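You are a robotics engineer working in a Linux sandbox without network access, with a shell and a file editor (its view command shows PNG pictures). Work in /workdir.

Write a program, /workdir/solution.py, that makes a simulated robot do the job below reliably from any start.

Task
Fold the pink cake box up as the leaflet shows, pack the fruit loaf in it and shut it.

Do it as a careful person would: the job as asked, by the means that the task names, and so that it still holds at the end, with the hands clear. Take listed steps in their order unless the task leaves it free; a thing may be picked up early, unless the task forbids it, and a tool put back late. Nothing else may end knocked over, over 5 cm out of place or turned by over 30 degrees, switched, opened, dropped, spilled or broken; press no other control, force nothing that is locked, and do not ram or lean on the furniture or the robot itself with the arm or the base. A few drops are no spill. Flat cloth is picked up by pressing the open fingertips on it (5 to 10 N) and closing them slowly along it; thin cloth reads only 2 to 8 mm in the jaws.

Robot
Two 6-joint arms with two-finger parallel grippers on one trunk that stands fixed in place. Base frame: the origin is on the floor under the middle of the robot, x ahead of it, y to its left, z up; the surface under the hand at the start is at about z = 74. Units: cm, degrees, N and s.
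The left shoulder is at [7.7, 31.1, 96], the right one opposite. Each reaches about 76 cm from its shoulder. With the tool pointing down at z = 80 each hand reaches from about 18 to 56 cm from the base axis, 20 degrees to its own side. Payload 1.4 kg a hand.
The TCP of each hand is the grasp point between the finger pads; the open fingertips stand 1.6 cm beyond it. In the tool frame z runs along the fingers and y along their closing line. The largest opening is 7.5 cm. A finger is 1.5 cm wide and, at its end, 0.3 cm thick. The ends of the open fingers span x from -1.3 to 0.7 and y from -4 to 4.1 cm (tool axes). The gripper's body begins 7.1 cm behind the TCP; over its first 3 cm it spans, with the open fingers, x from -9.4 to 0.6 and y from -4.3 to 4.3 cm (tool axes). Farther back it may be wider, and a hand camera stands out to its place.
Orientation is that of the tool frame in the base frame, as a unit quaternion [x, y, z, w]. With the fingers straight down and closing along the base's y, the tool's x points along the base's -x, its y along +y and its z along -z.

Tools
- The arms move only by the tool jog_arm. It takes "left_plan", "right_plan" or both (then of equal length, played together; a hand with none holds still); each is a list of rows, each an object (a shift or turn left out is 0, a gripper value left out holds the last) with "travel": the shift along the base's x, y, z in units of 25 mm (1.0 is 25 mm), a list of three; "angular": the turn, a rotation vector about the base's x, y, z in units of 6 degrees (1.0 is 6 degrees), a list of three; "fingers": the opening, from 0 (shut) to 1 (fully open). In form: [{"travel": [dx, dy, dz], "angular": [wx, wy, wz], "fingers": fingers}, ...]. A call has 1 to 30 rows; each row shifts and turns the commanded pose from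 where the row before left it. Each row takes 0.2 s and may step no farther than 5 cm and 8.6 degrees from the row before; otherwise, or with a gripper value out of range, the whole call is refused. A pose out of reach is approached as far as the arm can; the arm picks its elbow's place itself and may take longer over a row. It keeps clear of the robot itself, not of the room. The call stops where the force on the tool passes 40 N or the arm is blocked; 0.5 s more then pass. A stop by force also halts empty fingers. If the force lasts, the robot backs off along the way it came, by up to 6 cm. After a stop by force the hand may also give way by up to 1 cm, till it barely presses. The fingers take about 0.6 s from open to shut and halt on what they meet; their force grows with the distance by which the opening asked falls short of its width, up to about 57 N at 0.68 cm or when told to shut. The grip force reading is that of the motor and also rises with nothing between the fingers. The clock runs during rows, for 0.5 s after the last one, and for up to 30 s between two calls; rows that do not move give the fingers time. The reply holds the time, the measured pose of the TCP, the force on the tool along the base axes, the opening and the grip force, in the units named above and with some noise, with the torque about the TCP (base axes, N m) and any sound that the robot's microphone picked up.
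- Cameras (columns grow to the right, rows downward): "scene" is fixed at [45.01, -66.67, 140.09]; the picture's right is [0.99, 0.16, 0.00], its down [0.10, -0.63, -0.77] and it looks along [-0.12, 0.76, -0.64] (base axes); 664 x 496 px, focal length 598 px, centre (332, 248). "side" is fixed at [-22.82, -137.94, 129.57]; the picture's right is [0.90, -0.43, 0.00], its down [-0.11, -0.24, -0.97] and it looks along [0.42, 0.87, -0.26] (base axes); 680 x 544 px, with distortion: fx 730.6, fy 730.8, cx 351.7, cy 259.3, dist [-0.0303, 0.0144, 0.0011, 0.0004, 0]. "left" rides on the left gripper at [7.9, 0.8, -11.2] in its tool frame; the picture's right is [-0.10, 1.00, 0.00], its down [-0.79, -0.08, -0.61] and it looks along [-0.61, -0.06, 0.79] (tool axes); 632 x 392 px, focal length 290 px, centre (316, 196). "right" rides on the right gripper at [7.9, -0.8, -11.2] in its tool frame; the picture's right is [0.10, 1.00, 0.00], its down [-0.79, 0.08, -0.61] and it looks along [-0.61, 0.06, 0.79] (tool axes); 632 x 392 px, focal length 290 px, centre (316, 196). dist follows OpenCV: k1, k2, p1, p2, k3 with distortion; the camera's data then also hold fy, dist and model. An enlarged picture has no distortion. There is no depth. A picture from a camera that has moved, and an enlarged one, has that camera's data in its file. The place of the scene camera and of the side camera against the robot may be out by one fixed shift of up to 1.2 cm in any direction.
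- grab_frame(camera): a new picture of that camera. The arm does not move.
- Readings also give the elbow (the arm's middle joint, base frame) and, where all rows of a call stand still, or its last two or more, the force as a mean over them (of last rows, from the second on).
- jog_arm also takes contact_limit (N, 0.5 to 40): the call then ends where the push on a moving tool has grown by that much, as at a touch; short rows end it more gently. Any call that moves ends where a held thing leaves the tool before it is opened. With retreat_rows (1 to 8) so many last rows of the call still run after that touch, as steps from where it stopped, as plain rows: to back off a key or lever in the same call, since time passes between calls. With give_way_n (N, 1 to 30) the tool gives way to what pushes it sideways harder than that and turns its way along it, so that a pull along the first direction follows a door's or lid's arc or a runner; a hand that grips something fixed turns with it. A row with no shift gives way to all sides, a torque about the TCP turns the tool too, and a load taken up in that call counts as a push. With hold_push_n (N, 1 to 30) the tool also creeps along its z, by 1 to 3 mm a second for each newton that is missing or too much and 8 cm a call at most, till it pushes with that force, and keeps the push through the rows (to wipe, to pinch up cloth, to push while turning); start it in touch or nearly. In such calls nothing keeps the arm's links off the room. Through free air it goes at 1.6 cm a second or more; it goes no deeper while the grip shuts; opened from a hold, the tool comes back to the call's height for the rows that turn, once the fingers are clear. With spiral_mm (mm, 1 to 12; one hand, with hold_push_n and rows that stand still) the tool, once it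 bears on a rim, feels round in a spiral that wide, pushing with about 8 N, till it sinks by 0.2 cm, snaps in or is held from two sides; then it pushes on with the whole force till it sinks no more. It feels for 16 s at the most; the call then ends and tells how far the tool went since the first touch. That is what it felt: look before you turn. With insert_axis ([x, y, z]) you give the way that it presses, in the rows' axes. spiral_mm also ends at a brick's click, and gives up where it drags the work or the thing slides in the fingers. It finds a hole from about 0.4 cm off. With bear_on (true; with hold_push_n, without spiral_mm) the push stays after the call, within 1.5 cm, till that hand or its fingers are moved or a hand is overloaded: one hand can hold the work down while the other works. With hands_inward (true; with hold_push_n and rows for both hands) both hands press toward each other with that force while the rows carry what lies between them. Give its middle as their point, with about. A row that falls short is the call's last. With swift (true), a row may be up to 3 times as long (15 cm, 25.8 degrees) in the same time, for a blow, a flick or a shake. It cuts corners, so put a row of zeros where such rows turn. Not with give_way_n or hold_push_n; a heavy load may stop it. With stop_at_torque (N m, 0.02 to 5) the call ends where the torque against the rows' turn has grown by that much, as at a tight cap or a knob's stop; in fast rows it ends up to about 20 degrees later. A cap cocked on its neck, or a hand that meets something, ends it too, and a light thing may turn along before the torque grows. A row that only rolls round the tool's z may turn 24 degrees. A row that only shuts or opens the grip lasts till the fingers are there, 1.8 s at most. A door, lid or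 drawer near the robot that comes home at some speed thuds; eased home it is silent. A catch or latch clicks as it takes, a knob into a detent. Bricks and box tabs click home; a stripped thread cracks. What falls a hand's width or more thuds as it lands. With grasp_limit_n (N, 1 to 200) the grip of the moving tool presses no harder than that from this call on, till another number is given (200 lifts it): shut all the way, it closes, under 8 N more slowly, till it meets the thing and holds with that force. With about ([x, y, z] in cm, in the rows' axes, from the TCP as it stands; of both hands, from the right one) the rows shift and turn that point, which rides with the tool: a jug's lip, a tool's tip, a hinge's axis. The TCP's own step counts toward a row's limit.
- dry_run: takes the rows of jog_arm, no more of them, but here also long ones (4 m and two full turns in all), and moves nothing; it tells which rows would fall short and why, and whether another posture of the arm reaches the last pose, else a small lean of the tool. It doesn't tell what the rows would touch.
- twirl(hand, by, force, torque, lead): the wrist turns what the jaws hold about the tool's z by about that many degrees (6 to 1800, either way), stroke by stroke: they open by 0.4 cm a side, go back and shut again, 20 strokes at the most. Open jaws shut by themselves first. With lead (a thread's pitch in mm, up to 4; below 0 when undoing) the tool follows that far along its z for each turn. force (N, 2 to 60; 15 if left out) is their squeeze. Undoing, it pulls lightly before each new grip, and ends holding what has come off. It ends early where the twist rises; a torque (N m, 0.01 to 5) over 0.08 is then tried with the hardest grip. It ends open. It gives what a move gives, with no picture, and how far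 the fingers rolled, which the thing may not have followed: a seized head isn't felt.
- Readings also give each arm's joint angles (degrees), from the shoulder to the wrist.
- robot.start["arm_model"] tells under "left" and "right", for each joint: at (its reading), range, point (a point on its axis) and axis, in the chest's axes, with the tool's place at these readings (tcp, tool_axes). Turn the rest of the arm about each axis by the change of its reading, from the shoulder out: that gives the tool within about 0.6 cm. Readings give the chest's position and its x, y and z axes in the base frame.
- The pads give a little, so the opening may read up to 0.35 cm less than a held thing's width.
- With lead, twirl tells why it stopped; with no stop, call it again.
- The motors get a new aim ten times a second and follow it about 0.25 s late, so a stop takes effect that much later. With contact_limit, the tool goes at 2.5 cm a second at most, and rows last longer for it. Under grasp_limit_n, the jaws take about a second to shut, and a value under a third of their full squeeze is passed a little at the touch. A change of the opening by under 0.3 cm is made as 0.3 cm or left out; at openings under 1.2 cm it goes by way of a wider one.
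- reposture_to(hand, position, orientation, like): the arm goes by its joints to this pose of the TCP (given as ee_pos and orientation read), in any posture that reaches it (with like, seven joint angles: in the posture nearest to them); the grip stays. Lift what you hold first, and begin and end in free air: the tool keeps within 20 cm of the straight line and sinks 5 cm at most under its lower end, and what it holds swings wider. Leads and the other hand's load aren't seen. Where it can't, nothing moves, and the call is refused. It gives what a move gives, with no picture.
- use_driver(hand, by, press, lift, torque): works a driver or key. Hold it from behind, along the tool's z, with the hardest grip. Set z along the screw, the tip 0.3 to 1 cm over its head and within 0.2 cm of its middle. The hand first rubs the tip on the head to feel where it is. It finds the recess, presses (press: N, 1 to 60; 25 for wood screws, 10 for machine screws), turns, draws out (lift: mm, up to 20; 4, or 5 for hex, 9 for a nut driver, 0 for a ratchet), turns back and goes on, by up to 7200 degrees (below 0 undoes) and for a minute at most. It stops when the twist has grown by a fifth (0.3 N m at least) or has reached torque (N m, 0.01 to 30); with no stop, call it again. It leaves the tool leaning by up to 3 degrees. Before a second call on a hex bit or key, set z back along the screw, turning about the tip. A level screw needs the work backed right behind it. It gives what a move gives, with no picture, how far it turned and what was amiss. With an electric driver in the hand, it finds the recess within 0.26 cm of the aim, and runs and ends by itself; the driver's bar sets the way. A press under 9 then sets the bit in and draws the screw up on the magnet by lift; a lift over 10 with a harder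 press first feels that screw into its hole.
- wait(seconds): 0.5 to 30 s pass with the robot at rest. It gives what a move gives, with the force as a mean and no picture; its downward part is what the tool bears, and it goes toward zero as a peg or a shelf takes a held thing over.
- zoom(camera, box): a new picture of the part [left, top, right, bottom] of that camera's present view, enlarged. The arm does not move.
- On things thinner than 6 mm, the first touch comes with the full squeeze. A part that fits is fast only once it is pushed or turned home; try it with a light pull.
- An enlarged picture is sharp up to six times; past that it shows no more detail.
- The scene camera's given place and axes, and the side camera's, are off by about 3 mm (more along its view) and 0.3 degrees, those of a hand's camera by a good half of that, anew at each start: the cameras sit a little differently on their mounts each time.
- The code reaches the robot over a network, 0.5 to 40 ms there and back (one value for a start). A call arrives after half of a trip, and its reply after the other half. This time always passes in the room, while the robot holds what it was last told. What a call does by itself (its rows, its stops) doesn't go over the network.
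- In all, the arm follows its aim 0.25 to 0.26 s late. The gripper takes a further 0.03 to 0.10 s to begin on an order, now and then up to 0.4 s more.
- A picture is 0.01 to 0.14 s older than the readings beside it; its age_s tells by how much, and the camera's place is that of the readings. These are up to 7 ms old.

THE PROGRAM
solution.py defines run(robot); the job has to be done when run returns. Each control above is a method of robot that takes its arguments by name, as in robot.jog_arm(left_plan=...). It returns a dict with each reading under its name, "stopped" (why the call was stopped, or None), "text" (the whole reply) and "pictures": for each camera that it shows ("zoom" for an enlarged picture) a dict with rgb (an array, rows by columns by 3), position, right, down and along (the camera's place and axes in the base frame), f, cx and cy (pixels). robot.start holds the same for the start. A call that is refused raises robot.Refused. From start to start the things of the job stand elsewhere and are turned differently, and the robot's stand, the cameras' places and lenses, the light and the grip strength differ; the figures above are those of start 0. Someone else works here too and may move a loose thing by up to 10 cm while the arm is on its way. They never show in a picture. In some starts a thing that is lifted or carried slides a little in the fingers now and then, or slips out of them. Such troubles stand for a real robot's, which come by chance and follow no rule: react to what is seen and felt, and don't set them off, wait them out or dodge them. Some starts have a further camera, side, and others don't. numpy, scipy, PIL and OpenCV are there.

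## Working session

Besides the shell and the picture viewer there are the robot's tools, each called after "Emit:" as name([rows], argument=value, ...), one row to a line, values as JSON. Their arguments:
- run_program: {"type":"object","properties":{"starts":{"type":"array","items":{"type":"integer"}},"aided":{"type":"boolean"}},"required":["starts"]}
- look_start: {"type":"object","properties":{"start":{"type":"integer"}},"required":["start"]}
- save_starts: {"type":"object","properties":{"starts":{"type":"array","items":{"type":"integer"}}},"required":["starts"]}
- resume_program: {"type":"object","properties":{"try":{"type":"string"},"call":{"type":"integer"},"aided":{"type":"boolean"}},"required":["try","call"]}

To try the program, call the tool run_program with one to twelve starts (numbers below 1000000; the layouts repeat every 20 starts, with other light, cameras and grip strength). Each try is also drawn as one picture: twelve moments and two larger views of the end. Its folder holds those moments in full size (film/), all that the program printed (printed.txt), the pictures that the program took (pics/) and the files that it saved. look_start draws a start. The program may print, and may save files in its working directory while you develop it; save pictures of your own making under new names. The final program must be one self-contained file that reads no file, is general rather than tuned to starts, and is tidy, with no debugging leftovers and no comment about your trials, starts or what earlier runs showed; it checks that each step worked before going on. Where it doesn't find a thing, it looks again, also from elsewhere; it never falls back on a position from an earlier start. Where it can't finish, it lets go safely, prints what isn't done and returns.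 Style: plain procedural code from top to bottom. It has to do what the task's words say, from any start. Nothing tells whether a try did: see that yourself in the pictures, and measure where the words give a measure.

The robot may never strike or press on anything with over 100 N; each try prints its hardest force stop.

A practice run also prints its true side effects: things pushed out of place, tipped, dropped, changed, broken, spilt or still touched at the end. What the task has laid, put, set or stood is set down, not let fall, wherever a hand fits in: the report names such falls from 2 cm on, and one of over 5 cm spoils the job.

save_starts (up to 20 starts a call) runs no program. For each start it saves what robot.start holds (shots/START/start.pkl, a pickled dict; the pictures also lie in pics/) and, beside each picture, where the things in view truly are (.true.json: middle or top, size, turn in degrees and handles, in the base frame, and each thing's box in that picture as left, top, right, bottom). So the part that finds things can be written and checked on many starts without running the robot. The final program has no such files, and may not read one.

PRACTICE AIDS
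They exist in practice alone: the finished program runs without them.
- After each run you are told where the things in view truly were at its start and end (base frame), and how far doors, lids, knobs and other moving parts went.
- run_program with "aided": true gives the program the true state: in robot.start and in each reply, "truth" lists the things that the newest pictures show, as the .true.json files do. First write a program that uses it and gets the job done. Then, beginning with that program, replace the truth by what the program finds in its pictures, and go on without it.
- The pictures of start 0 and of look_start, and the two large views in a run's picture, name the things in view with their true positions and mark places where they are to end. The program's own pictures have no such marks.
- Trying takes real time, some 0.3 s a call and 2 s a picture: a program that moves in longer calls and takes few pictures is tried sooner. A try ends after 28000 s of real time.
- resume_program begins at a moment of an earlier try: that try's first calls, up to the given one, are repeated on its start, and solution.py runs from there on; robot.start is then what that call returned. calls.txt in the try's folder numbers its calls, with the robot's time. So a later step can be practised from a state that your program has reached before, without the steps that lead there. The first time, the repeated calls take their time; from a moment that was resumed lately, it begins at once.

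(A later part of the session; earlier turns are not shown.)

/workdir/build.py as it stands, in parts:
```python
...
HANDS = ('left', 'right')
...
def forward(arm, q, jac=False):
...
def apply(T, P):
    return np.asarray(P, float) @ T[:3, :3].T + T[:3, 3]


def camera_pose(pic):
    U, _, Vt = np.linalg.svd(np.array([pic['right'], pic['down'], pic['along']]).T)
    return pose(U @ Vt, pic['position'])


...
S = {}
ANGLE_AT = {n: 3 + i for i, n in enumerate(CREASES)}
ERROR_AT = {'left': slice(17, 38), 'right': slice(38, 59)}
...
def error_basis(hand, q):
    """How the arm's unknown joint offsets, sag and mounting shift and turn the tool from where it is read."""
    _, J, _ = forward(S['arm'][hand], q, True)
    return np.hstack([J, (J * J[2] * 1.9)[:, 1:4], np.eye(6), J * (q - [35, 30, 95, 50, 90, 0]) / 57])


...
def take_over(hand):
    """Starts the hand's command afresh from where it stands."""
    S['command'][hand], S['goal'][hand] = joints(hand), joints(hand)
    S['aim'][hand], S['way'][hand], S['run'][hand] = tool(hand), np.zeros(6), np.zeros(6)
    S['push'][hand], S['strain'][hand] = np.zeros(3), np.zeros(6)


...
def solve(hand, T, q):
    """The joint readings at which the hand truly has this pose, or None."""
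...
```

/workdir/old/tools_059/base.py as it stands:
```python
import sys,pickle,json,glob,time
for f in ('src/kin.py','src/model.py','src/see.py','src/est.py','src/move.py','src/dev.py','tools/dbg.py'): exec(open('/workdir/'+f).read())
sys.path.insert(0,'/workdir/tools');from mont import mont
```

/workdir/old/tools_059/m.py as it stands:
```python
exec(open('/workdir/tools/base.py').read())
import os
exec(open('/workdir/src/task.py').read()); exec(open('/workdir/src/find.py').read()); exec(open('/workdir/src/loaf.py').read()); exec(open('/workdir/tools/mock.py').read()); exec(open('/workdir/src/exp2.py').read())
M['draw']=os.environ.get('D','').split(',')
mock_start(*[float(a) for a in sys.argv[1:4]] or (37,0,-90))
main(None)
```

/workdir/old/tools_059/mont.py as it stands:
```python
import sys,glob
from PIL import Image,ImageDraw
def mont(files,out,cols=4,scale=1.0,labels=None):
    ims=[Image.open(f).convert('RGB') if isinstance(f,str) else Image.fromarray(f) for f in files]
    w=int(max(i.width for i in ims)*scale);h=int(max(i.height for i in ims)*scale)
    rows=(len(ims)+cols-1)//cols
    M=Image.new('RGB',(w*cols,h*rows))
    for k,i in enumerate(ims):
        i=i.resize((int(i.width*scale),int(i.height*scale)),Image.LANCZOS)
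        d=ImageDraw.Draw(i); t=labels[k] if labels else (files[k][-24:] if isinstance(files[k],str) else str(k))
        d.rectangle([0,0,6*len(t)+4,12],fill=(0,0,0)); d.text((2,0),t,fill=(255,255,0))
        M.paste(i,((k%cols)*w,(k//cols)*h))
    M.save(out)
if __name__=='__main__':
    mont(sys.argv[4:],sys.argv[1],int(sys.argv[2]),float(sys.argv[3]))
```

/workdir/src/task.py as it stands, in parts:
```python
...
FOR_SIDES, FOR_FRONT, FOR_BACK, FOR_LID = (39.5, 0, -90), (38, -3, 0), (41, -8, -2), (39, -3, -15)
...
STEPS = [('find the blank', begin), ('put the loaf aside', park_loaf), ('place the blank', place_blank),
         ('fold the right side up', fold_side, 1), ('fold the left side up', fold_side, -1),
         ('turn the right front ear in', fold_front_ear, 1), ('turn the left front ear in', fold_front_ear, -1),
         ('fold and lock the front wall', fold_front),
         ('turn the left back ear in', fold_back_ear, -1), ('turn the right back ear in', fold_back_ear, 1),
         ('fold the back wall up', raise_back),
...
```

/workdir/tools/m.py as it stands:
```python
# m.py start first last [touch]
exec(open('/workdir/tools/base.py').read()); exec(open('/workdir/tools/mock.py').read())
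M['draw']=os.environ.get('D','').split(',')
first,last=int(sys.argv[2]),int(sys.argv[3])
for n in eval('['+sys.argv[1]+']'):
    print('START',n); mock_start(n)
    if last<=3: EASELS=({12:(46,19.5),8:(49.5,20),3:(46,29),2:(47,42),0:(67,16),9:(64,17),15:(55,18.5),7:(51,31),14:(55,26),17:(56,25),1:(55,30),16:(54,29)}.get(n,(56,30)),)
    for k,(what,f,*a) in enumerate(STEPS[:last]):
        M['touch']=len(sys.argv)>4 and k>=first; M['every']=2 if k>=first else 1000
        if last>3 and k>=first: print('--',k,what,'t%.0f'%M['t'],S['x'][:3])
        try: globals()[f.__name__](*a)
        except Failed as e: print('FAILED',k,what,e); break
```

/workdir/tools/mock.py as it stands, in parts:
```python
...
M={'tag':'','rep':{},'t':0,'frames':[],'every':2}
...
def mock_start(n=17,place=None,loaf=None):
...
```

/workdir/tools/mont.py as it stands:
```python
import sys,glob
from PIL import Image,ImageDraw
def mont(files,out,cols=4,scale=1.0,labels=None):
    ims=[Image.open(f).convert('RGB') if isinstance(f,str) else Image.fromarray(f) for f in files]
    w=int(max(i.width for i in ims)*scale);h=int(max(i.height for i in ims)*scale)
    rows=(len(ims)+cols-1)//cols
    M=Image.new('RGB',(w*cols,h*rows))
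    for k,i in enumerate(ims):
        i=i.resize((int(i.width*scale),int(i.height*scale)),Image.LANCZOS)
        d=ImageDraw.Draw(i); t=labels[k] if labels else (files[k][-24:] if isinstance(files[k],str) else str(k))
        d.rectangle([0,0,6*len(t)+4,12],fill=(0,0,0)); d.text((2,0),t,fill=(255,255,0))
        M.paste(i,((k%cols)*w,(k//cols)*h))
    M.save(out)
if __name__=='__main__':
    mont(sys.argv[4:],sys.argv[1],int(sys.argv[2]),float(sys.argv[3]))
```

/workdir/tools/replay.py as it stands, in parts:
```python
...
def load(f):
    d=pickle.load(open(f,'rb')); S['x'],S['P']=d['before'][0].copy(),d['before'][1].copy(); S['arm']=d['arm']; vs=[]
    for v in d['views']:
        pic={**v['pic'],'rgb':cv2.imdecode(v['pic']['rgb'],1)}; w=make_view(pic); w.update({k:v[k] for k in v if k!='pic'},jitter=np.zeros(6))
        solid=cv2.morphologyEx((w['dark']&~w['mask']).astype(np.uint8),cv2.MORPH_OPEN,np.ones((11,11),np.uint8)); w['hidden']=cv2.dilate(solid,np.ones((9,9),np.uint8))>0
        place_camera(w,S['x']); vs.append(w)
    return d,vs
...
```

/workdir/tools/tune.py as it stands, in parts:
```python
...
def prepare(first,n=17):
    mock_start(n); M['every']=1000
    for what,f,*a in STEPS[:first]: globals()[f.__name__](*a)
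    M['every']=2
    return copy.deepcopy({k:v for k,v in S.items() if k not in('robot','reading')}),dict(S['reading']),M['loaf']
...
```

View /workdir/v/a.png

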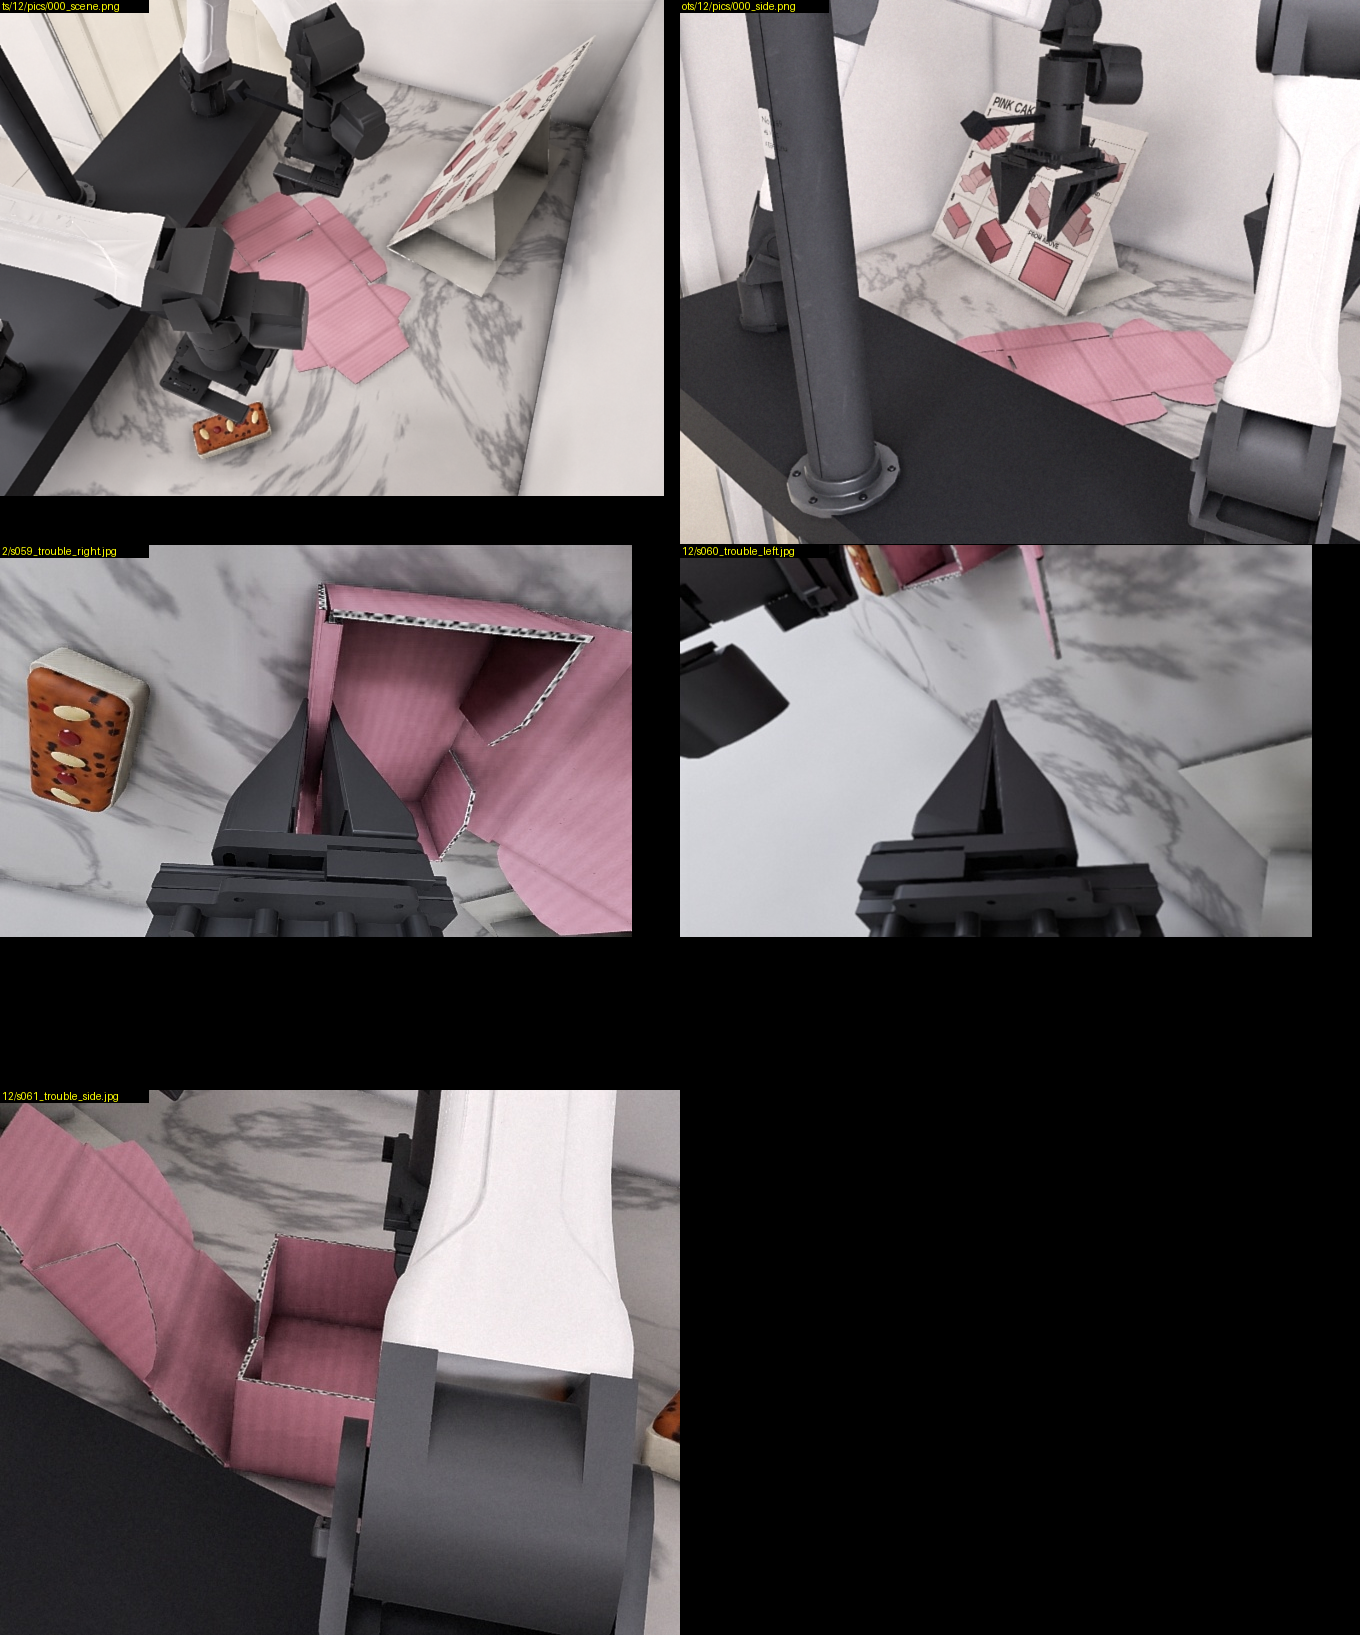

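```bash
cd /workdir && cat tools/base.py; time python3 tools/m.py 17 3 16
```

```text
import sys,pickle,json,glob,time,os
exec(compile(''.join(open('/workdir/src/%s.py'%f).read() for f in ('kin','model','see','est','find','move','task')),'build','exec'))
np.set_printoptions(precision=2, suppress=True, linewidth=200)
sys.path.insert(0,'/workdir/tools');from mont import mont
START 17
 take_loaf:1358        t4 easel 1.0 lhand;  
 take_loaf:1368        t6 easel 1.0 lhand;  
 park_loaf:1396        t10 easel 1.0 lhand;  
 put_loaf:1382         t11 easel 1.0 lhand;  
 put_loaf:1385         t12 easel 1.0 lhand;  
 drag:902              t18 easel 0.0 lhand;  
-- 3 fold the right side up t29 [ 39.5   0.  -90. ]
 lift_edge:1022        t45 Chands 3.3 rail/f+1;  
-- 4 fold the left side up t73 [ 39.5   0.  -90. ]
 lift_edge:1009        t77 easel 0.6 lwrist;  
 lift_edge:1011        t79 easel 0.6 lwrist;  
 press:874             t80 easel 0.6 lwrist;  
 press:875             t82 easel 0.6 lwrist;  
 lift_edge:1014        t83 easel 0.6 lwrist;  
 lift_edge:1015        t85 easel 0.7 lwrist;  
 lift_edge:1022        t90 easel 1.2 lwrist;  
 lift_edge:1023        t91 easel -0.6 lwrist;  
 fold_side:1053        t93 easel -3.2 lwrist;  
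 fold_side:1054        t95 easel -3.1 lwrist;  
 fold_side:1056        t98 easel -3.0 lwrist;  
 fold_side:1058        t112 easel -3.0 lwrist;  
 let_go:880            t115 easel -3.0 lwrist;  
 survey:1027           t118 easel -3.2 lwrist;  
-- 5 turn the right front ear in t118 [ 39.5   0.  -90. ]
-- 6 turn the left front ear in t157 [ 39.5   0.  -90. ]
-- 7 fold and lock the front wall t196 [ 39.5   0.  -90. ]
 carry_by_side:957     t200 easel 1.6 lhand;  
 slide_held:945        t206 easel 0.2 box;  
 roll_front:1144       t231 easel 1.8 lhand;  
-- 8 turn the left back ear in t265 [38. -3.  0.]
 hold_front:981        t273 easel 1.9 lhand;  
 slide_held:945        t274 easel 0.9 box;  
 fold_back_ear:1197    t279 easel 1.7 lwrist;  
-- 9 turn the right back ear in t294 [41. -8. -2.]
 fold_back_ear:1197    t298 easel -1.3 lfore;  
 fold_back_ear:1198    t302 easel -1.3 lfore;  
 fold_back_ear:1200    t313 easel -0.3 lfore;  
-- 10 fold the back wall up t313 [41. -8. -2.]
 raise_back:1212       t317 easel -3.8 lwrist;  
 raise_back:1213       t319 easel -0.8 lwrist;  
 raise_back:1215       t324 easel -0.7 lwrist;  
 raise_back:1217       t336 easel -0.5 lwrist;  
 raise_back:1219       t337 easel -0.5 lwrist;  
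 raise_back:1222       t340 easel -0.5 lwrist;  
-- 11 fold the left wing in t340 [41. -8. -2.]
 hold_front:974        t342 easel 0.0 lhand;  
 hold_front:976        t344 easel 0.0 lhand;  
 hold_front:981        t347 easel 0.0 lhand;  
-- 12 fold the right wing in t376 [ 48.5 -10.   18. ]
 fold_wing:1236        t388 easel -1.0 lwrist;  
 fold_wing:1239        t390 easel -3.8 lwrist;  
 fold_wing:1241        t396 easel -2.5 lwrist;  
-- 13 fold the flap in t408 [38.5 -9.  25. ]
 fold_flap:1259        t418 easel 0.0 lhand;  
 fold_flap:1262        t420 easel -2.4 lneck;  
 leave_front:988       t422 easel -2.4 lneck;  
 fold_flap:1265        t427 easel -1.7 lneck;  
 fold_flap:1272        t442 easel 0.0 lhand;  
-- 14 pack the loaf t442 [ 39.  -3. -15.]
 pack_loaf:1414        t446 easel 0.0 lhand;  
-- 15 shut the lid t464 [ 39.  -3. -15.]
 shut_lid:1307         t474 easel -3.8 lwrist;  
 shut_lid:1310         t475 easel -3.8 lwrist;  
 bring:1301            t477 easel -3.8 lwrist;  
 bring:1301            t478 easel -3.8 lwrist;  
 bring:1301            t480 easel -3.5 lwrist;  
 leave_front:988       t482 easel -0.6 lwrist;  
 shut_lid:1314         t485 easel -0.6 lwrist;  
 bring:1301            t487 easel 1.0 lwrist;  
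 shut_lid:1324         t510 easel 0.5 lhand;  
real	0m8.691s
user	0m8.698s
sys	0m0.099s
```

```bash
cd /workdir && head -5 runs/066_start12/calls.txt | cut -c1-400; cat > /tmp/e.py <<'E'
exec(open('/workdir/tools/base.py').read()); exec(open('/workdir/tools/mock.py').read())
mock_start(12)
rec=[]
_c0=check
def check(q,w,c=''):
    if not c:
        T,_,p=forward(S['arm']['left'],q['left'],True); rec.append((M['t'],p[3],p[4],apply(T,[-4.4,0,-17]),T[:3,3]))
def say(*a,**k): pass
for k,(what,f,*a) in enumerate(STEPS):
    rec=[]; globals()[f.__name__](*a)
    if k<3: continue
    best=min(rec,key=lambda r:min(max(46-P[0],19.5-P[1],P[2]-100.5) for P in r[1:4]))
    print(k,what,best)
E
python3 /tmp/e.py; grep -n "NOTE" runs/06[0-6]*/log.txt | grep -v "heard\|left the tool" | cut -c1-200 | head -30
```

```text
1 2.7 s grab_frame
2 2.7 s grab_frame
3 2.8 s grab_frame
4 3.8 s jog_arm
5 5.7 s jog_arm
3 fold the right side up (48.099999999999994, array([ 36.4 ,  14.  , 115.63]), array([ 39.9 ,  12.17, 108.23]), array([ 36.4,  14. , 108.6]), array([32. , 14. , 91.6]))
4 fold the left side up (134.60000000000005, array([ 40.54,  20.94, 104.59]), array([45.4 , 19.67, 97.88]), array([41.63, 20.86, 97.59]), array([36.95, 11.32, 83.61]))
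5 turn the right front ear in (170.00000000000006, array([ 45.88,  11.62, 113.63]), array([ 49.47,   9.97, 106.23]), array([ 45.88,  11.62, 106.6 ]), array([41.5, 12. , 89.6]))
6 turn the left front ear in (175.90000000000006, array([ 39.89,  11.62, 113.63]), array([ 43.36,   9.74, 106.23]), array([ 39.88,  11.62, 106.6 ]), array([35.5, 12. , 89.6]))
7 fold and lock the front wall (245.90000000000006, array([ 37.11,  17.97, 110.46]), array([ 42.06,  16.06, 103.97]), array([ 38.42,  17.56, 103.55]), array([35.57, 12.45, 87.  ]))
8 turn the left back ear in (294.0, array([ 35.99,  21.79, 110.37]), array([ 40.78,  20.48, 103.62]), array([ 36.98,  21.59, 103.41]), array([34.1 , 17.73, 86.52]))
9 turn the right back ear in (317.3, array([46.35, 16.34, 96.06]), array([53.41, 13.95, 92.22]), array([50.27, 15.27, 90.21]), array([49.22,  1.97, 78.79]))
10 fold the back wall up (332.79999999999995, array([ 42.88,  24.42, 101.63]), array([49.74, 23.38, 96.92]), array([46.21, 24.18, 95.31]), array([45.54, 10.93, 83.81]))
11 fold the left wing in (377.09999999999997, array([ 39.17,  14.4 , 103.13]), array([45.62, 11.37, 98.72]), array([42.48, 13.07, 97.  ]), array([40.52,  1.52, 83.92]))
12 fold the right wing in (406.5, array([ 39.59,  21.34, 104.91]), array([46.15, 19.65, 99.96]), array([42.63, 20.77, 98.52]), array([41.82,  8.92, 85.58]))
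13 fold the flap in (436.99999999999994, array([ 43.99,  23.12, 108.53]), array([ 49.24,  22.17, 102.05]), array([ 45.4 ,  23.08, 101.57]), array([42.06, 13.56, 87.2 ]))
14 pack the loaf (463.8999999999999, array([ 36.4 ,  24.  , 114.63]), array([ 40.27,  23.24, 107.23]), array([ 36.4,  24. , 107.6]), array([32. , 24. , 90.6]))
15 shut the lid (491.2999999999999, array([ 43.94,  31.61, 101.85]), array([49.13, 31.83, 95.26]), array([45.21, 32.  , 94.71]), array([42.73, 16.26, 87.33]))
runs/060_start1/log.txt:7:  NOTE 4 head pan, tilt: [17.5, 69.5]
runs/060_start1/log.txt:8:  NOTE 5 head pan, tilt: [17.5, 69.5]
runs/060_start1/log.txt:9:  NOTE 6 head pan, tilt: [17.5, 69.5]
runs/060_start1/log.txt:11:  NOTE 7 head pan, tilt: [17.5, 69.5]
runs/060_start1/log.txt:12:  NOTE 8 head pan, tilt: [17.5, 69.5]
runs/060_start1/log.txt:13:  NOTE 9 head pan, tilt: [17.5, 69.5]
runs/060_start1/log.txt:15:  NOTE 11 head pan, tilt: [17.5, 69.5]
runs/060_start1/log.txt:17:  NOTE 12 head pan, tilt: [17.5, 69.5]
runs/060_start1/log.txt:18:  NOTE 13 head pan, tilt: [17.5, 69.5]
runs/060_start1/log.txt:19:  NOTE 14 head pan, tilt: [17.5, 69.5]
runs/060_start1/log.txt:20:  NOTE 15 head pan, tilt: [17.5, 69.5]
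runs/060_start1/log.txt:22:  NOTE 16 head pan, tilt: [17.5, 69.5]
runs/060_start1/log.txt:24:  NOTE 17 head pan, tilt: [17.5, 69.5]
runs/060_start1/log.txt:26:  NOTE 18 head pan, tilt: [17.5, 69.5]
runs/060_start1/log.txt:28:  NOTE 19 head pan, tilt: [17.5, 69.5]
runs/060_start1/log.txt:32:  NOTE 21 head pan, tilt: [17.5, 69.5]
runs/060_start1/log.txt:33:  NOTE 22 head pan, tilt: [17.5, 69.5]
runs/060_start1/log.txt:35:  NOTE 23 head pan, tilt: [17.5, 69.5]
runs/060_start1/log.txt:36:  NOTE 24 head pan, tilt: [17.5, 69.5]
runs/060_start1/log.txt:37:  NOTE 25 head pan, tilt: [17.5, 69.5]
runs/060_start1/log.txt:39:  NOTE 26 head pan, tilt: [17.5, 69.5]
runs/060_start1/log.txt:41:  NOTE 27 head pan, tilt: [17.5, 69.5]
runs/060_start1/log.txt:43:  NOTE 28 head pan, tilt: [17.5, 69.5]
runs/060_start1/log.txt:45:  NOTE 29 head pan, tilt: [17.5, 69.5]
runs/060_start1/log.txt:46:  NOTE 30 head pan, tilt: [17.5, 69.5]
runs/060_start1/log.txt:49:  NOTE 35 head pan, tilt: [17.5, 69.5]
runs/060_start1/log.txt:50:  NOTE 36 head pan, tilt: [17.5, 69.5]
runs/060_start1/log.txt:51:  NOTE 37 head pan, tilt: [17.5, 69.5]
runs/060_start1/log.txt:53:  NOTE 38 head pan, tilt: [17.5, 69.5]
runs/060_start1/log.txt:55:  NOTE 39 head pan, tilt: [17.5, 69.5]
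```

```bash
cd /workdir && grep -n "NOTE" runs/066*/log.txt | grep -v "heard\|left the tool\|head pan" | cut -c1-200 | head; sed -n '/STEP 10/,/STEP 11/p' runs/066_start12/log.txt | cut -c1-200; python3 tools/mont.py v/a.png 2 1 runs/066_start12/film/11_520s.png runs/066_start12/film/10_419s.png
```

```text
runs/066_start0/log.txt:53:  NOTE 84 stops so far: 1, the hardest at 40 N
runs/066_start0/log.txt:54:  NOTE 84 stopped in row 5 (right hand): the force on the tool passed its limit at 40 N (the readings are from after the stop); the commanded pose is now the measured one
runs/066_start12/log.txt:181:  NOTE 238 the left forearm leant on something, up to 11 N
runs/066_start12/log.txt:215:  NOTE 290 the left forearm leant on something, up to 6 N
runs/066_start12/log.txt:217:  NOTE 291 the left forearm leant on something, up to 5 N
STEP 10 fold the back wall up #236 t419
  NOTE 238 the left forearm leant on something, up to 11 N
 t raise_back:1212 #239 t423 
 m raise_back:1213 #240 t426 back -3 lid -2 | box [41.8 -9.5 -2. ] tilt 37 | r tip [-2.8 -7.1 2.9] off [0.1 -0.3 -0.1] F [1. 1. 2.] w 0.88
 m raise_back:1215 #241 t431 back 90 bearR 90 lid 9 | box [41.8 -8.2 -2. ] | r tip [-3.1 -4.9 3.4] off [-0.2 -0.2 0. ] F [-4. -5. 2.] w 0.88 | l tip [-1.7 4.8 8.3] off [0.3 0.8 -0.6] F [-3. 6. 2.] w 0
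 w raise_back:1216 #242 t440 
 m raise_back:1217 #243 t443 back 47 bearR 88 lid 1 | l tip [-2.8 21.4 9.5] off [-0.8 -1.9 1. ] F [-6. -10. 3.] w 0.00
 g raise_back:1218 #244 t445 | r tip [-3. -4.8 3.5] off [-0.1 -0.2 0.1] F [0. 0. -0.] w 2.98
 m raise_back:1219 #245 t446 | r tip [-2.5 -5. 8.1] off [0.1 -0.3 0.1] F [-1. 0. -2.] w 2.98
 t raise_back:1222 #247 t450 
LOOK 48 raise_back:1223 #249 agree 56/57 94/95 err [-0.7 -0.1 -0.5]  cpu 0.7
STEP 11 fold the left wing in #249 t450
```

View /workdir/v/a.png

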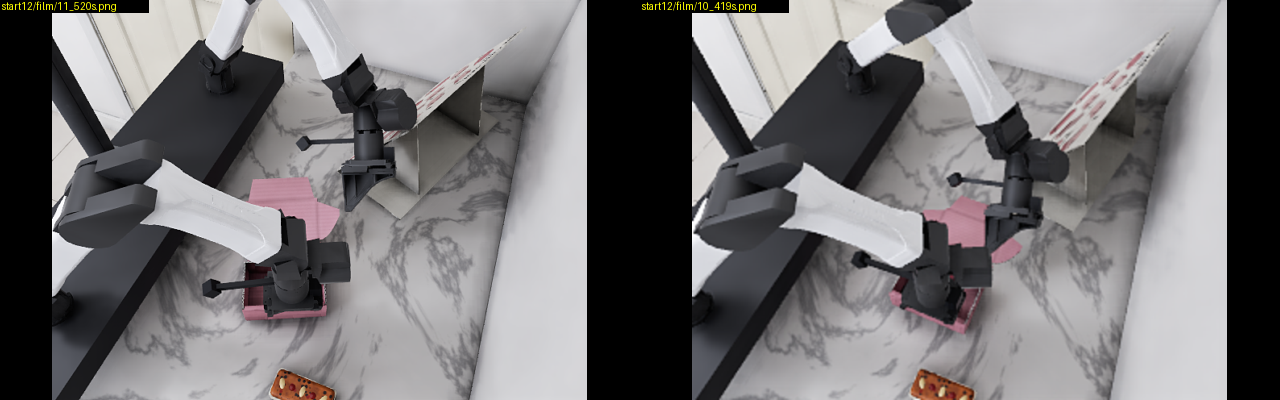

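```bash
cd /workdir && cat > /tmp/e.py <<'E'
exec(open('/workdir/tools/base.py').read())
st=pickle.load(open('/workdir/shots/12/start.pkl','rb'))
P=st['pictures']
def ray(n,u,v):
    p=P[n];C=camera_pose(p);d=C[:3,:3]@[(u-p['cx'])/p['f'],(v-p['cy'])/p['f'],1];return C[:3,3],d/np.linalg.norm(d)
def tri(*rs):
    A=sum(np.eye(3)-np.outer(d,d) for o,d in rs);b=sum((np.eye(3)-np.outer(d,d))@o for o,d in rs);x=np.linalg.solve(A,b)
    return x,[np.linalg.norm(np.cross(x-o,d)).round(1) for o,d in rs]
print(tri(ray('scene',388,247),ray('side',392,315)))
print(tri(ray('scene',596,37),ray('side',468,130)))
print(tri(ray('scene',596,37),ray('side',312,95)))
for n in P: print(n,P[n]['position'])
E
python3 /tmp/e.py; python3 tools/mont.py v/a.png 2 1 shots/12/pics/000_left.png shots/12/pics/000_right.png; python3 -c "
from PIL import Image
im=Image.open('/workdir/shots/12/pics/000_scene.png').crop((360,10,640,320)).resize((1120,1240),Image.LANCZOS);im.save('/workdir/v/b.png')"
```

```text
(array([46.4 , 18.1 , 75.62]), [np.float64(0.4), np.float64(0.4)])
(array([ 68.  ,  26.62, 107.77]), [np.float64(10.3), np.float64(10.3)])
(array([ 69.58,  57.09, 100.67]), [np.float64(0.1), np.float64(0.1)])
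scene [ 58.45 -40.15 161.38]
right [ 26.32 -20.73 106.1 ]
left [ 23.38  12.6  106.31]
side [-30.5  -43.47 125.17]
```

View /workdir/v/b.png

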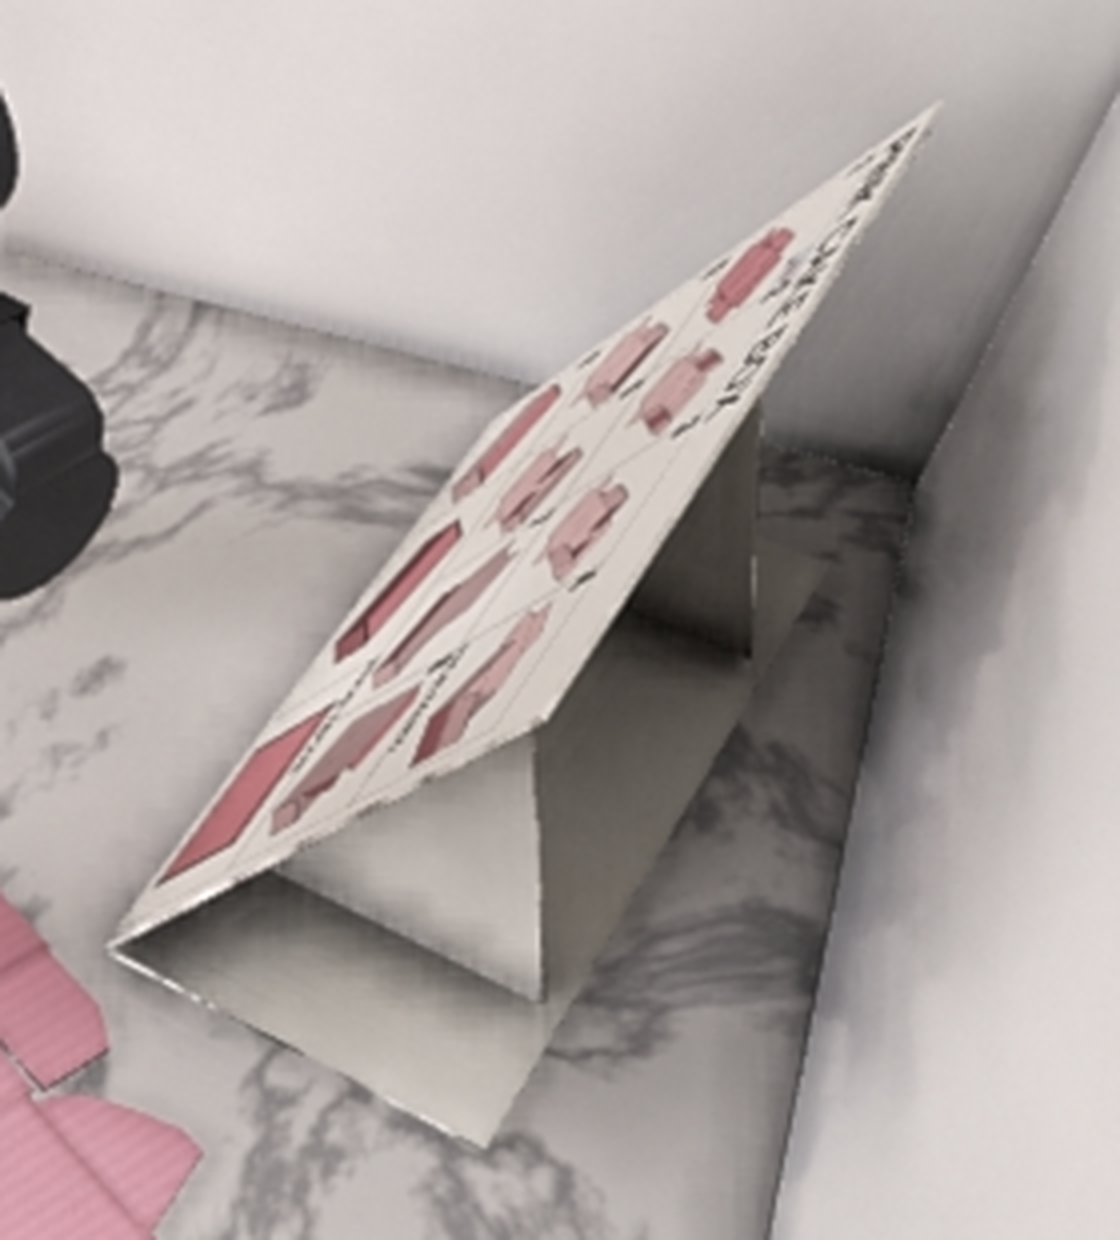

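```bash
cd /workdir && cat >> /tmp/e.py <<'E'
print(tri(ray('scene',497,190.5),ray('side',468,130)))
o,d=ray('scene',481.5,296);print(o+d*(74.2-o[2])/d[2])
exec(open('/workdir/tools/mock.py').read())
mock_start(12)
def check(q,w,c=''):
    if not c:
        T,_,p=forward(S['arm']['left'],q['left'],True); M['last']=(p[3],p[4],apply(T,[-4.4,0,-17]),T[:3,3])
def say(tag,*a,**k):
    if M.get('on'): print(tag,*M['last'])
for k,(what,f,*a) in enumerate(STEPS):
    M['on']=k in(4,9,10,12); globals()[f.__name__](*a)
E
python3 /tmp/e.py
```

```text
(array([46.4 , 18.1 , 75.62]), [np.float64(0.4), np.float64(0.4)])
(array([ 68.  ,  26.62, 107.77]), [np.float64(10.3), np.float64(10.3)])
(array([ 69.58,  57.09, 100.67]), [np.float64(0.1), np.float64(0.1)])
scene [ 58.45 -40.15 161.38]
right [ 26.32 -20.73 106.1 ]
left [ 23.38  12.6  106.31]
side [-30.5  -43.47 125.17]
(array([ 60.93,  15.65, 101.32]), [np.float64(0.0), np.float64(0.0)])
[64.75 15.68 74.2 ]
 lift_edge:1009 [ 41.25  16.64 106.49] [45.58 15.   99.5 ] [41.9  16.48 99.48] [37.5  12.08 83.06]
 lift_edge:1011 [ 41.25  16.64 101.49] [45.58 15.   94.5 ] [41.9  16.48 94.48] [37.5  12.08 78.06]
 press:874 [ 41.25  16.64 101.49] [45.58 15.   94.5 ] [41.9  16.48 94.48] [37.5  12.08 78.06]
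 press:875 [ 41.25  16.64 101.49] [45.58 15.   94.5 ] [41.9  16.48 94.48] [37.5  12.08 78.06]
 lift_edge:1014 [41.25 16.64 99.49] [45.58 15.   92.5 ] [41.9  16.48 92.48] [37.5  12.08 76.06]
 lift_edge:1015 [41.22 16.01 99.49] [45.55 14.29 92.52] [41.9  15.83 92.48] [37.5  11.43 76.06]
 lift_edge:1022 [ 41.14  13.53 104.16] [45.45 11.51 97.25] [41.9  13.27 97.16] [37.5   8.87 80.74]
 lift_edge:1023 [ 41.29  17.75 104.2 ] [45.62 16.25 97.17] [41.9  17.63 97.18] [37.5  13.23 80.76]
 fold_side:1053 [40.75 26.29 96.13] [45.31 25.81 89.11] [41.4  26.46 89.05] [37.   15.53 76.03]
 fold_side:1054 [40.34 23.91 95.59] [45.25 23.04 88.84] [41.4  23.96 88.55] [37.   13.03 75.53]
 fold_side:1056 [39.34 16.5  96.66] [44.89 14.25 90.79] [41.4  15.9  89.89] [37.    4.97 76.86]
 fold_side:1058 [ 40.12  22.5  101.75] [45.2  21.39 95.16] [41.4  22.46 94.75] [37.   11.53 81.73]
 let_go:880 [ 40.12  22.5  101.75] [45.2  21.39 95.16] [41.4  22.46 94.75] [37.   11.53 81.73]
 survey:1027 [ 39.89  11.62 113.63] [ 43.36   9.74 106.23] [ 39.88  11.62 106.6 ] [35.5 12.  89.6]
 fold_back_ear:1197 [48.95 15.69 96.08] [56.02 13.34 92.21] [52.86 14.64 90.21] [51.81  1.35 78.79]
 fold_back_ear:1198 [42.14 10.86 95.6 ] [49.04  7.2  92.54] [46.32  8.89 90.21] [45.28 -4.41 78.79]
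 fold_back_ear:1200 [ 44.91  16.02 100.01] [51.97 13.48 96.27] [48.87 14.84 94.21] [47.83  1.55 82.79]
 raise_back:1212 [ 37.06  33.41 100.8 ] [43.01 34.07 94.93] [39.16 33.94 93.96] [39.52 20.29 82.92]
 raise_back:1213 [ 37.06  33.41 100.8 ] [43.01 34.07 94.93] [39.16 33.94 93.96] [39.52 20.29 82.92]
 raise_back:1215 [33.77 13.51 99.69] [40.76  9.36 97.59] [38.36 11.01 94.89] [38.72 -2.64 83.85]
 raise_back:1217 [ 36.    29.94 100.9 ] [42.71 29.93 95.87] [39.03 30.22 94.41] [39.39 16.57 83.37]
 raise_back:1219 [ 36.    29.94 100.9 ] [42.71 29.93 95.87] [39.03 30.22 94.41] [39.39 16.57 83.37]
 raise_back:1222 [ 40.18  20.1  117.63] [ 45.98  18.42 111.81] [ 42.3   19.6  110.92] [41.41 13.58 94.45]
 hold_front:981 [ 36.4   24.   114.63] [ 40.27  23.24 107.23] [ 36.4  24.  107.6] [32.  24.  90.6]
 slide_held:945 [ 36.4   24.   114.63] [ 40.27  23.24 107.23] [ 36.4  24.  107.6] [32.  24.  90.6]
 fold_wing:1236 [ 38.53  23.84 108.3 ] [ 44.98  22.63 103.07] [ 41.34  23.53 101.78] [40.53 11.68 88.85]
 fold_wing:1239 [ 40.14  20.09 103.21] [46.73 18.18 98.39] [43.27 19.39 96.88] [42.46  7.54 83.95]
 fold_wing:1241 [ 23.48  15.04 102.16] [29.5   9.88 99.43] [27.17 11.98 97.  ] [36.48  4.87 83.92]
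 fold_wing:1243 [ 32.79  13.85 106.9 ] [ 39.24   9.96 103.22] [ 36.4   11.83 101.18] [39.89  4.81 85.47]
 fold_wing:1245 [ 30.43  18.4  112.39] [ 37.12  15.23 108.45] [ 34.06  16.85 106.53] [37.55  9.83 90.81]
```

```bash
cd /workdir && for s in 12 3; do sed -n '/STEP 4/,/STEP 5/p' runs/066_start$s/log.txt | cut -c1-200; done; sed -n '/STEP 9/,/STEP 10/p' runs/066_start12/log.txt | cut -c1-200
```

```text
STEP 4 fold the left side up #80 t133
 t lift_edge:1009 #83 t137 
LOOK 26 lift_edge:1010 #85 agree 193/201 155/159 err [-0.6  0.   0.4] bearR -0/-7 fearR -0/-7 cpu 0.2
 m lift_edge:1011 #86 t139 | r tip [2.9 -2. 2. ] off [0.1 0. 0. ] F [-0. 2. 2.] w 0.00 | l tip [-11.6 -2.1 2.5] off [0.1 -0.1 -0. ] F [-1. 0. 1.] w 4.01
 m press:874 #87 t140 | r tip [2.9 -2. 0.8] off [0.1 0. -0. ] F [1. 0. 2.] w 0.00
 m press:875 #88 t142 | r tip [3.3 -2.5 0. ] off [0.5 -0.5 -0.2] F [1. 1. 24.] w 0.00
 m lift_edge:1014 #89 t144 | l tip [-11.7 -2. 0.5] off [0. -0. 0.] F [1. 1. 10.] w 4.00
 m lift_edge:1015 #90 t146 | l tip [-10.2 -1.7 0.8] off [0.8 0.3 0.3] F [-17. -5. 5.] w 4.11 | r tip [2.8 -2.1 0.3] off [0. -0.1 0.1] F [10. -1. 25.] w 0.00
 m lift_edge:1022 #91 t150 sideL 90 | l tip [-5.6 -1.7 6.3] off [2.8 0.3 1.1] F [-3. -0. 2.] w 4.01
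 m lift_edge:1023 #92 t152 sideL 45 | l tip [-12.2 -1.8 5.5] off [0.6 0.2 0.3] F [0. 3. -1.] w 4.01 | r tip [3.5 -2.4 0. ] off [0.7 -0.4 -0.2] F [-1. 2. 24.] w 0.00
 m fold_side:1053 #93 t154 | l tip [-15. -2.6 0.3] off [-0.5 -0.1 -0.5] F [-0. 2. 1.] w 0.00
 m fold_side:1054 #94 t156 | l tip [-13.1 -2.1 0.3] off [-1.1 0.4 0. ] F [-4. 3. 2.] w 0.00
 m fold_side:1056 #95 t158 bearL -9 fearL -9 sideL 140 | l tip [-5.1 -2.4 2.3] off [-1.2 0.1 0.7] F [-9. -5. 10.] w 0.00
 w fold_side:1057 #96 t171 bearL -18 fearL -18 sideL 143
 m fold_side:1058 #97 t174 bearL -6 fearL -6 sideL 85 | l tip [-10.4 -2.3 6.5] off [0.1 0.2 -0. ] F [1. -0. -3.] w 0.00
 m let_go:880 #98 t176 | r tip [2.9 -1.8 6.3] off [0.1 0.2 0. ] F [-0. -0. -2.] w 0.00
 t survey:1027 #100 t180 
LOOK 28 survey:1028 #102 agree 135/152 137/150 err [-0.5 -0.1  0.2] bearL 0/-6 bearR -0/-7 fearL -0/-6 fearR -0/-7 cpu 0.8
STEP 5 turn the right front ear in #102 t180
STEP 4 fold the left side up #68 t120
 t lift_edge:1009 #71 t125 
LOOK 22 lift_edge:1010 #73 agree 214/220 166/170 err [ 0.3 -0.1 -0.2] bearR -0/-5 fearR -0/-5 cpu 0.2
 m lift_edge:1011 #74 t127 | r tip [2.8 -2. 2. ] off [0. 0. 0.] F [1. 1. 2.] w 0.00 | l tip [-11.7 -2. 2.5] off [-0. -0. -0.1] F [-0. 1. 2.] w 3.99
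 m press:874 #75 t128 | r tip [2.8 -2. 0.8] off [0. 0. -0.] F [0. 1. 3.] w 0.00
 m press:875 #76 t130 | r tip [3.2 -2.4 0. ] off [0.4 -0.4 -0.2] F [2. -1. 24.] w 0.00
 m lift_edge:1014 #77 t132 | l tip [-11.8 -2. 0.5] off [-0.1 -0. -0.1] F [-1. 1. 10.] w 3.99
 m lift_edge:1015 #78 t134 | l tip [-10.4 -1.9 0.8] off [0.6 0.1 0.3] F [-17. -6. 5.] w 4.13 | r tip [2.8 -2. 0.3] off [-0. -0. 0.] F [9. -2. 26.] w 0.00
 m lift_edge:1022 #79 t138 sideL 90 | l tip [-5.6 -1.6 6.3] off [2.8 0.4 1.1] F [-3. 1. 0.] w 4.03
 m lift_edge:1023 #80 t140 sideL 46 | l tip [-12.4 -2.1 5.2] off [0.4 -0.1 0. ] F [2. 5. -2.] w 3.99 | r tip [3.4 -2.3 0. ] off [0.6 -0.3 -0.2] F [-0. 2. 26.] w 0.00
 m fold_side:1053 #81 t142 | l tip [-14.6 -2.7 0.7] off [-0.1 -0.2 -0.1] F [1. 0. 1.] w 0.00
 m fold_side:1054 #82 t143 | l tip [-12.3 -2.4 0.2] off [-0.3 0.1 -0.1] F [-2. 4. 1.] w 0.00
 m fold_side:1056 #83 t146 bearL -10 fearL -10 sideL 140 | l tip [-5. -2.6 2.4] off [-1.1 -0.1 0.8] F [-10. -5. 10.] w 0.00
 w fold_side:1057 #84 t159 bearL -23 fearL -23 sideL 144
 m fold_side:1058 #85 t162 bearL -10 fearL -10 sideL 86 | l tip [-10.5 -2.5 6.5] off [0. 0. 0.] F [2. 0. -3.] w 0.00
 m let_go:880 #86 t164 | r tip [3. -1.8 6.4] off [0.2 0.2 0.1] F [-0. 2. -4.] w 0.00
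 t survey:1027 #88 t168 
LOOK 24 survey:1028 #90 agree 145/156 128/149 err [ 0.4 -0.3 -0.4] bearL -0/-10 bearR -0/-5 fearL -0/-10 fearR -0/-5 cpu 0.8
STEP 5 turn the right front ear in #90 t168
STEP 9 turn the right back ear in #229 t398
 t fold_back_ear:1197 #232 t404 
 m fold_back_ear:1198 #233 t408 bearR 148 | l tip [5.5 2.3 4.8] off [1. -0.2 1. ] F [-6. 4. 2.] w 0.00
 w fold_back_ear:1199 #234 t416 
 m fold_back_ear:1200 #235 t419 bearR 88 | l tip [6.9 8.7 7.6] off [0. 0.2 -0.2] F [-1. -1. -3.] w 0.00
LOOK 47 fold_back_ear:1202 #236 agree 107/107 err [-0.8  0.1  0.3]  cpu 0.5
STEP 10 fold the back wall up #236 t419
```

```bash
cd /workdir && cat > /tmp/e.py <<'E'
exec(open('/workdir/tools/base.py').read())
for f in sorted(glob.glob('/workdir/runs/06[0-6]*/')):
    c=sorted(glob.glob(f+'cp_*.pkl'),key=lambda p:int(p.split('cp_')[1][:-4]))
    if not c: continue
    s=pickle.load(open(c[-1],'rb'))[0]; S.update(s)
    out=[]
    for h in HANDS:
        q=np.array([-35 if h=='left' else 35,45,75,40,90,0.])
        e=error_basis(h,q)@S['x'][ERROR_AT[h]]; out.append(e.round(1))
    print(f[14:],c[-1].split('/')[-1],*out)
print(S['arm']['left']['range'],S['arm']['left']['point'])
E
python3 /tmp/e.py
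```

```text
060_start1/ cp_3.pkl [-0.  -1.  -0.7 -0.6  1.9 -1.8] [-0.6 -0.  -0.1  0.7 -1.2 -0.2]
060_start12/ cp_3.pkl [-0.5 -1.3 -0.7 -3.9  4.   0.6] [-0.5 -0.6  0.   0.7  1.2 -2. ]
060_start13/ cp_3.pkl [-1.2 -0.2 -0.9 -2.3  1.7  1.1] [-0.8 -0.  -0.4 -0.6  0.3 -0.1]
060_start8/ cp_3.pkl [ 0.6 -0.1  0.8 -0.4 -5.1  0.2] [-0.2 -0.2 -0.4 -3.2 -1.3  1.9]
061_start12/ cp_8.pkl [-0.9 -1.9 -0.7 -4.3  4.6  0.6] [-0.8 -0.4 -0.2  0.7  1.5 -2. ]
061_start5/ cp_7.pkl [-0.6  0.4  0.2 -0.  -1.8 -4.6] [ 0.2 -0.3 -0.  -0.9 -0.8 -1.2]
062_start12/ cp_3.pkl [-0.3 -1.5 -0.7 -3.9  3.9  0.6] [-0.4 -0.8 -0.   0.7  1.2 -2.1]
062_start5/ cp_3.pkl [ 0.9  0.1  0.4 -0.1 -2.6 -4.3] [ 0.5 -0.6  0.4 -0.6 -1.3 -1.1]
062_start7/ cp_3.pkl [-0.2  0.4  0.2  0.3 -1.2  0.2] [-0.2  0.7  0.4  2.5 -1.1 -0.4]
063_start12/ cp_7.pkl [-0.9 -1.7 -0.7 -3.9  4.5  0.5] [-0.9 -0.5 -0.2  0.7  1.7 -2.1]
063_start5/ cp_7.pkl [-0.6  0.4  0.2 -0.1 -1.8 -4.6] [ 0.2 -0.3  0.  -0.9 -0.9 -1.2]
063_start7/ cp_2.pkl [-0.1  0.4  0.6  0.5 -1.6  0.4] [-0.2  0.8  0.6  2.5 -1.1 -0.3]
064_start5/ cp_7.pkl [-0.6  0.4  0.2 -0.1 -1.8 -4.6] [ 0.2 -0.3  0.  -0.9 -0.9 -1.2]
065_start5/ cp_15.pkl [-0.5  0.3  0.1 -0.8 -2.5 -4.8] [ 0.1 -0.2 -0.1 -0.9 -1.  -1.2]
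066_start0/ cp_3.pkl [-0.1 -0.  -0.1 -0.5  0.1 -1.9] [-0.5  1.3  0.3  2.8 -2.9 -2.4]
066_start12/ cp_12.pkl [-0.7 -1.8 -0.7 -4.4  4.   0.6] [-0.9 -0.5 -0.3  0.7  1.5 -2. ]
066_start3/ cp_13.pkl [-0.3 -0.5 -0.1  1.2  1.9  1.3] [ 0.4 -0.5  0.1 -1.  -0.3 -2.2]
066_start7/ cp_6.pkl [-0.6  0.3  0.1 -0.1 -0.8  0. ] [ 0.   0.4  0.4  2.  -1.2 -0.4]
[[-148.  173.]
 [ -88.  118.]
 [   2.  175.]
 [ -88.   88.]
 [   2.  178.]
 [-118.  118.]] [[  6.02  30.    91.92]
 [  7.76  29.01  96.01]
 [ 13.07  25.97 121.69]
 [ 34.89  13.56 119.21]
 [ 38.39  11.56 111.85]
 [ 34.98  13.46 108.28]]
```

```bash
cd /workdir && cat > tools/mc.py <<'E'
# mc.py first last n : reach failures under random arm errors / box offsets
exec(open('/workdir/tools/tune.py').read())
import collections,traceback
def check(*a,**k): pass
first,last,n=map(int,sys.argv[1:4]); seed=int(sys.argv[4]) if len(sys.argv)>4 else 0
rng=np.random.default_rng(seed); fails=collections.Counter()
_slide2=_slide
def slide_held(hand,*stops):
    _slide2(hand,*stops); S['x'][:3]+=rng.normal(size=3)*[0.35,0.35,1.2]
_expect=expect
def expect(spread,**c):
    _expect(spread,**c)
    if c.get('back')==47 or c.get('back')==43: S['x'][ANGLE_AT['back']]=rng.uniform(36,50)
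saved=prepare(first); M['every']=10**6
for i in range(n):
    S.update(copy.deepcopy(saved[0])); S['reading']=dict(saved[1]); M['loaf']=saved[2]
    S['x'][17:59]=rng.normal(size=42)*np.sqrt(np.diag(S['P']))[17:59]
    for h in HANDS: take_over(h)
    for k,(what,f,*a) in list(enumerate(STEPS))[first:last]:
        if k==3: S['x'][:3]=np.array(FOR_SIDES)+rng.uniform(-1,1,3)*[0.8,0.8,3]
        elif k>3: S['x'][:3]+=rng.normal(size=3)*[0.25,0.25,0.8]
        try: globals()[f.__name__](*a)
        except Failed as e:
            tb=[t for t in traceback.extract_tb(e.__traceback__) if t.name not in('g','move','travel','<module>','press','slide_held')]
            fails[(k,' '.join('%s:%d'%(t.name,t.lineno) for t in tb),str(e).split()[1])]+=1; break
for k,v in sorted(fails.items()): print(v,k)
E
time (python3 tools/mc.py 3 8 60 > /tmp/a & python3 tools/mc.py 8 16 60 >/tmp/b; wait; cat /tmp/a /tmp/b)
```

```text
11 (5, 'fold_front_ear:1078', 'left')
1 (5, 'fold_front_ear:1080', 'left')
1 (5, 'fold_front_ear:1092', 'left')
6 (6, 'fold_front_ear:1078', 'right')
1 (6, 'fold_front_ear:1092', 'right')
real	1m27.543s
user	2m39.521s
sys	0m0.183s
```

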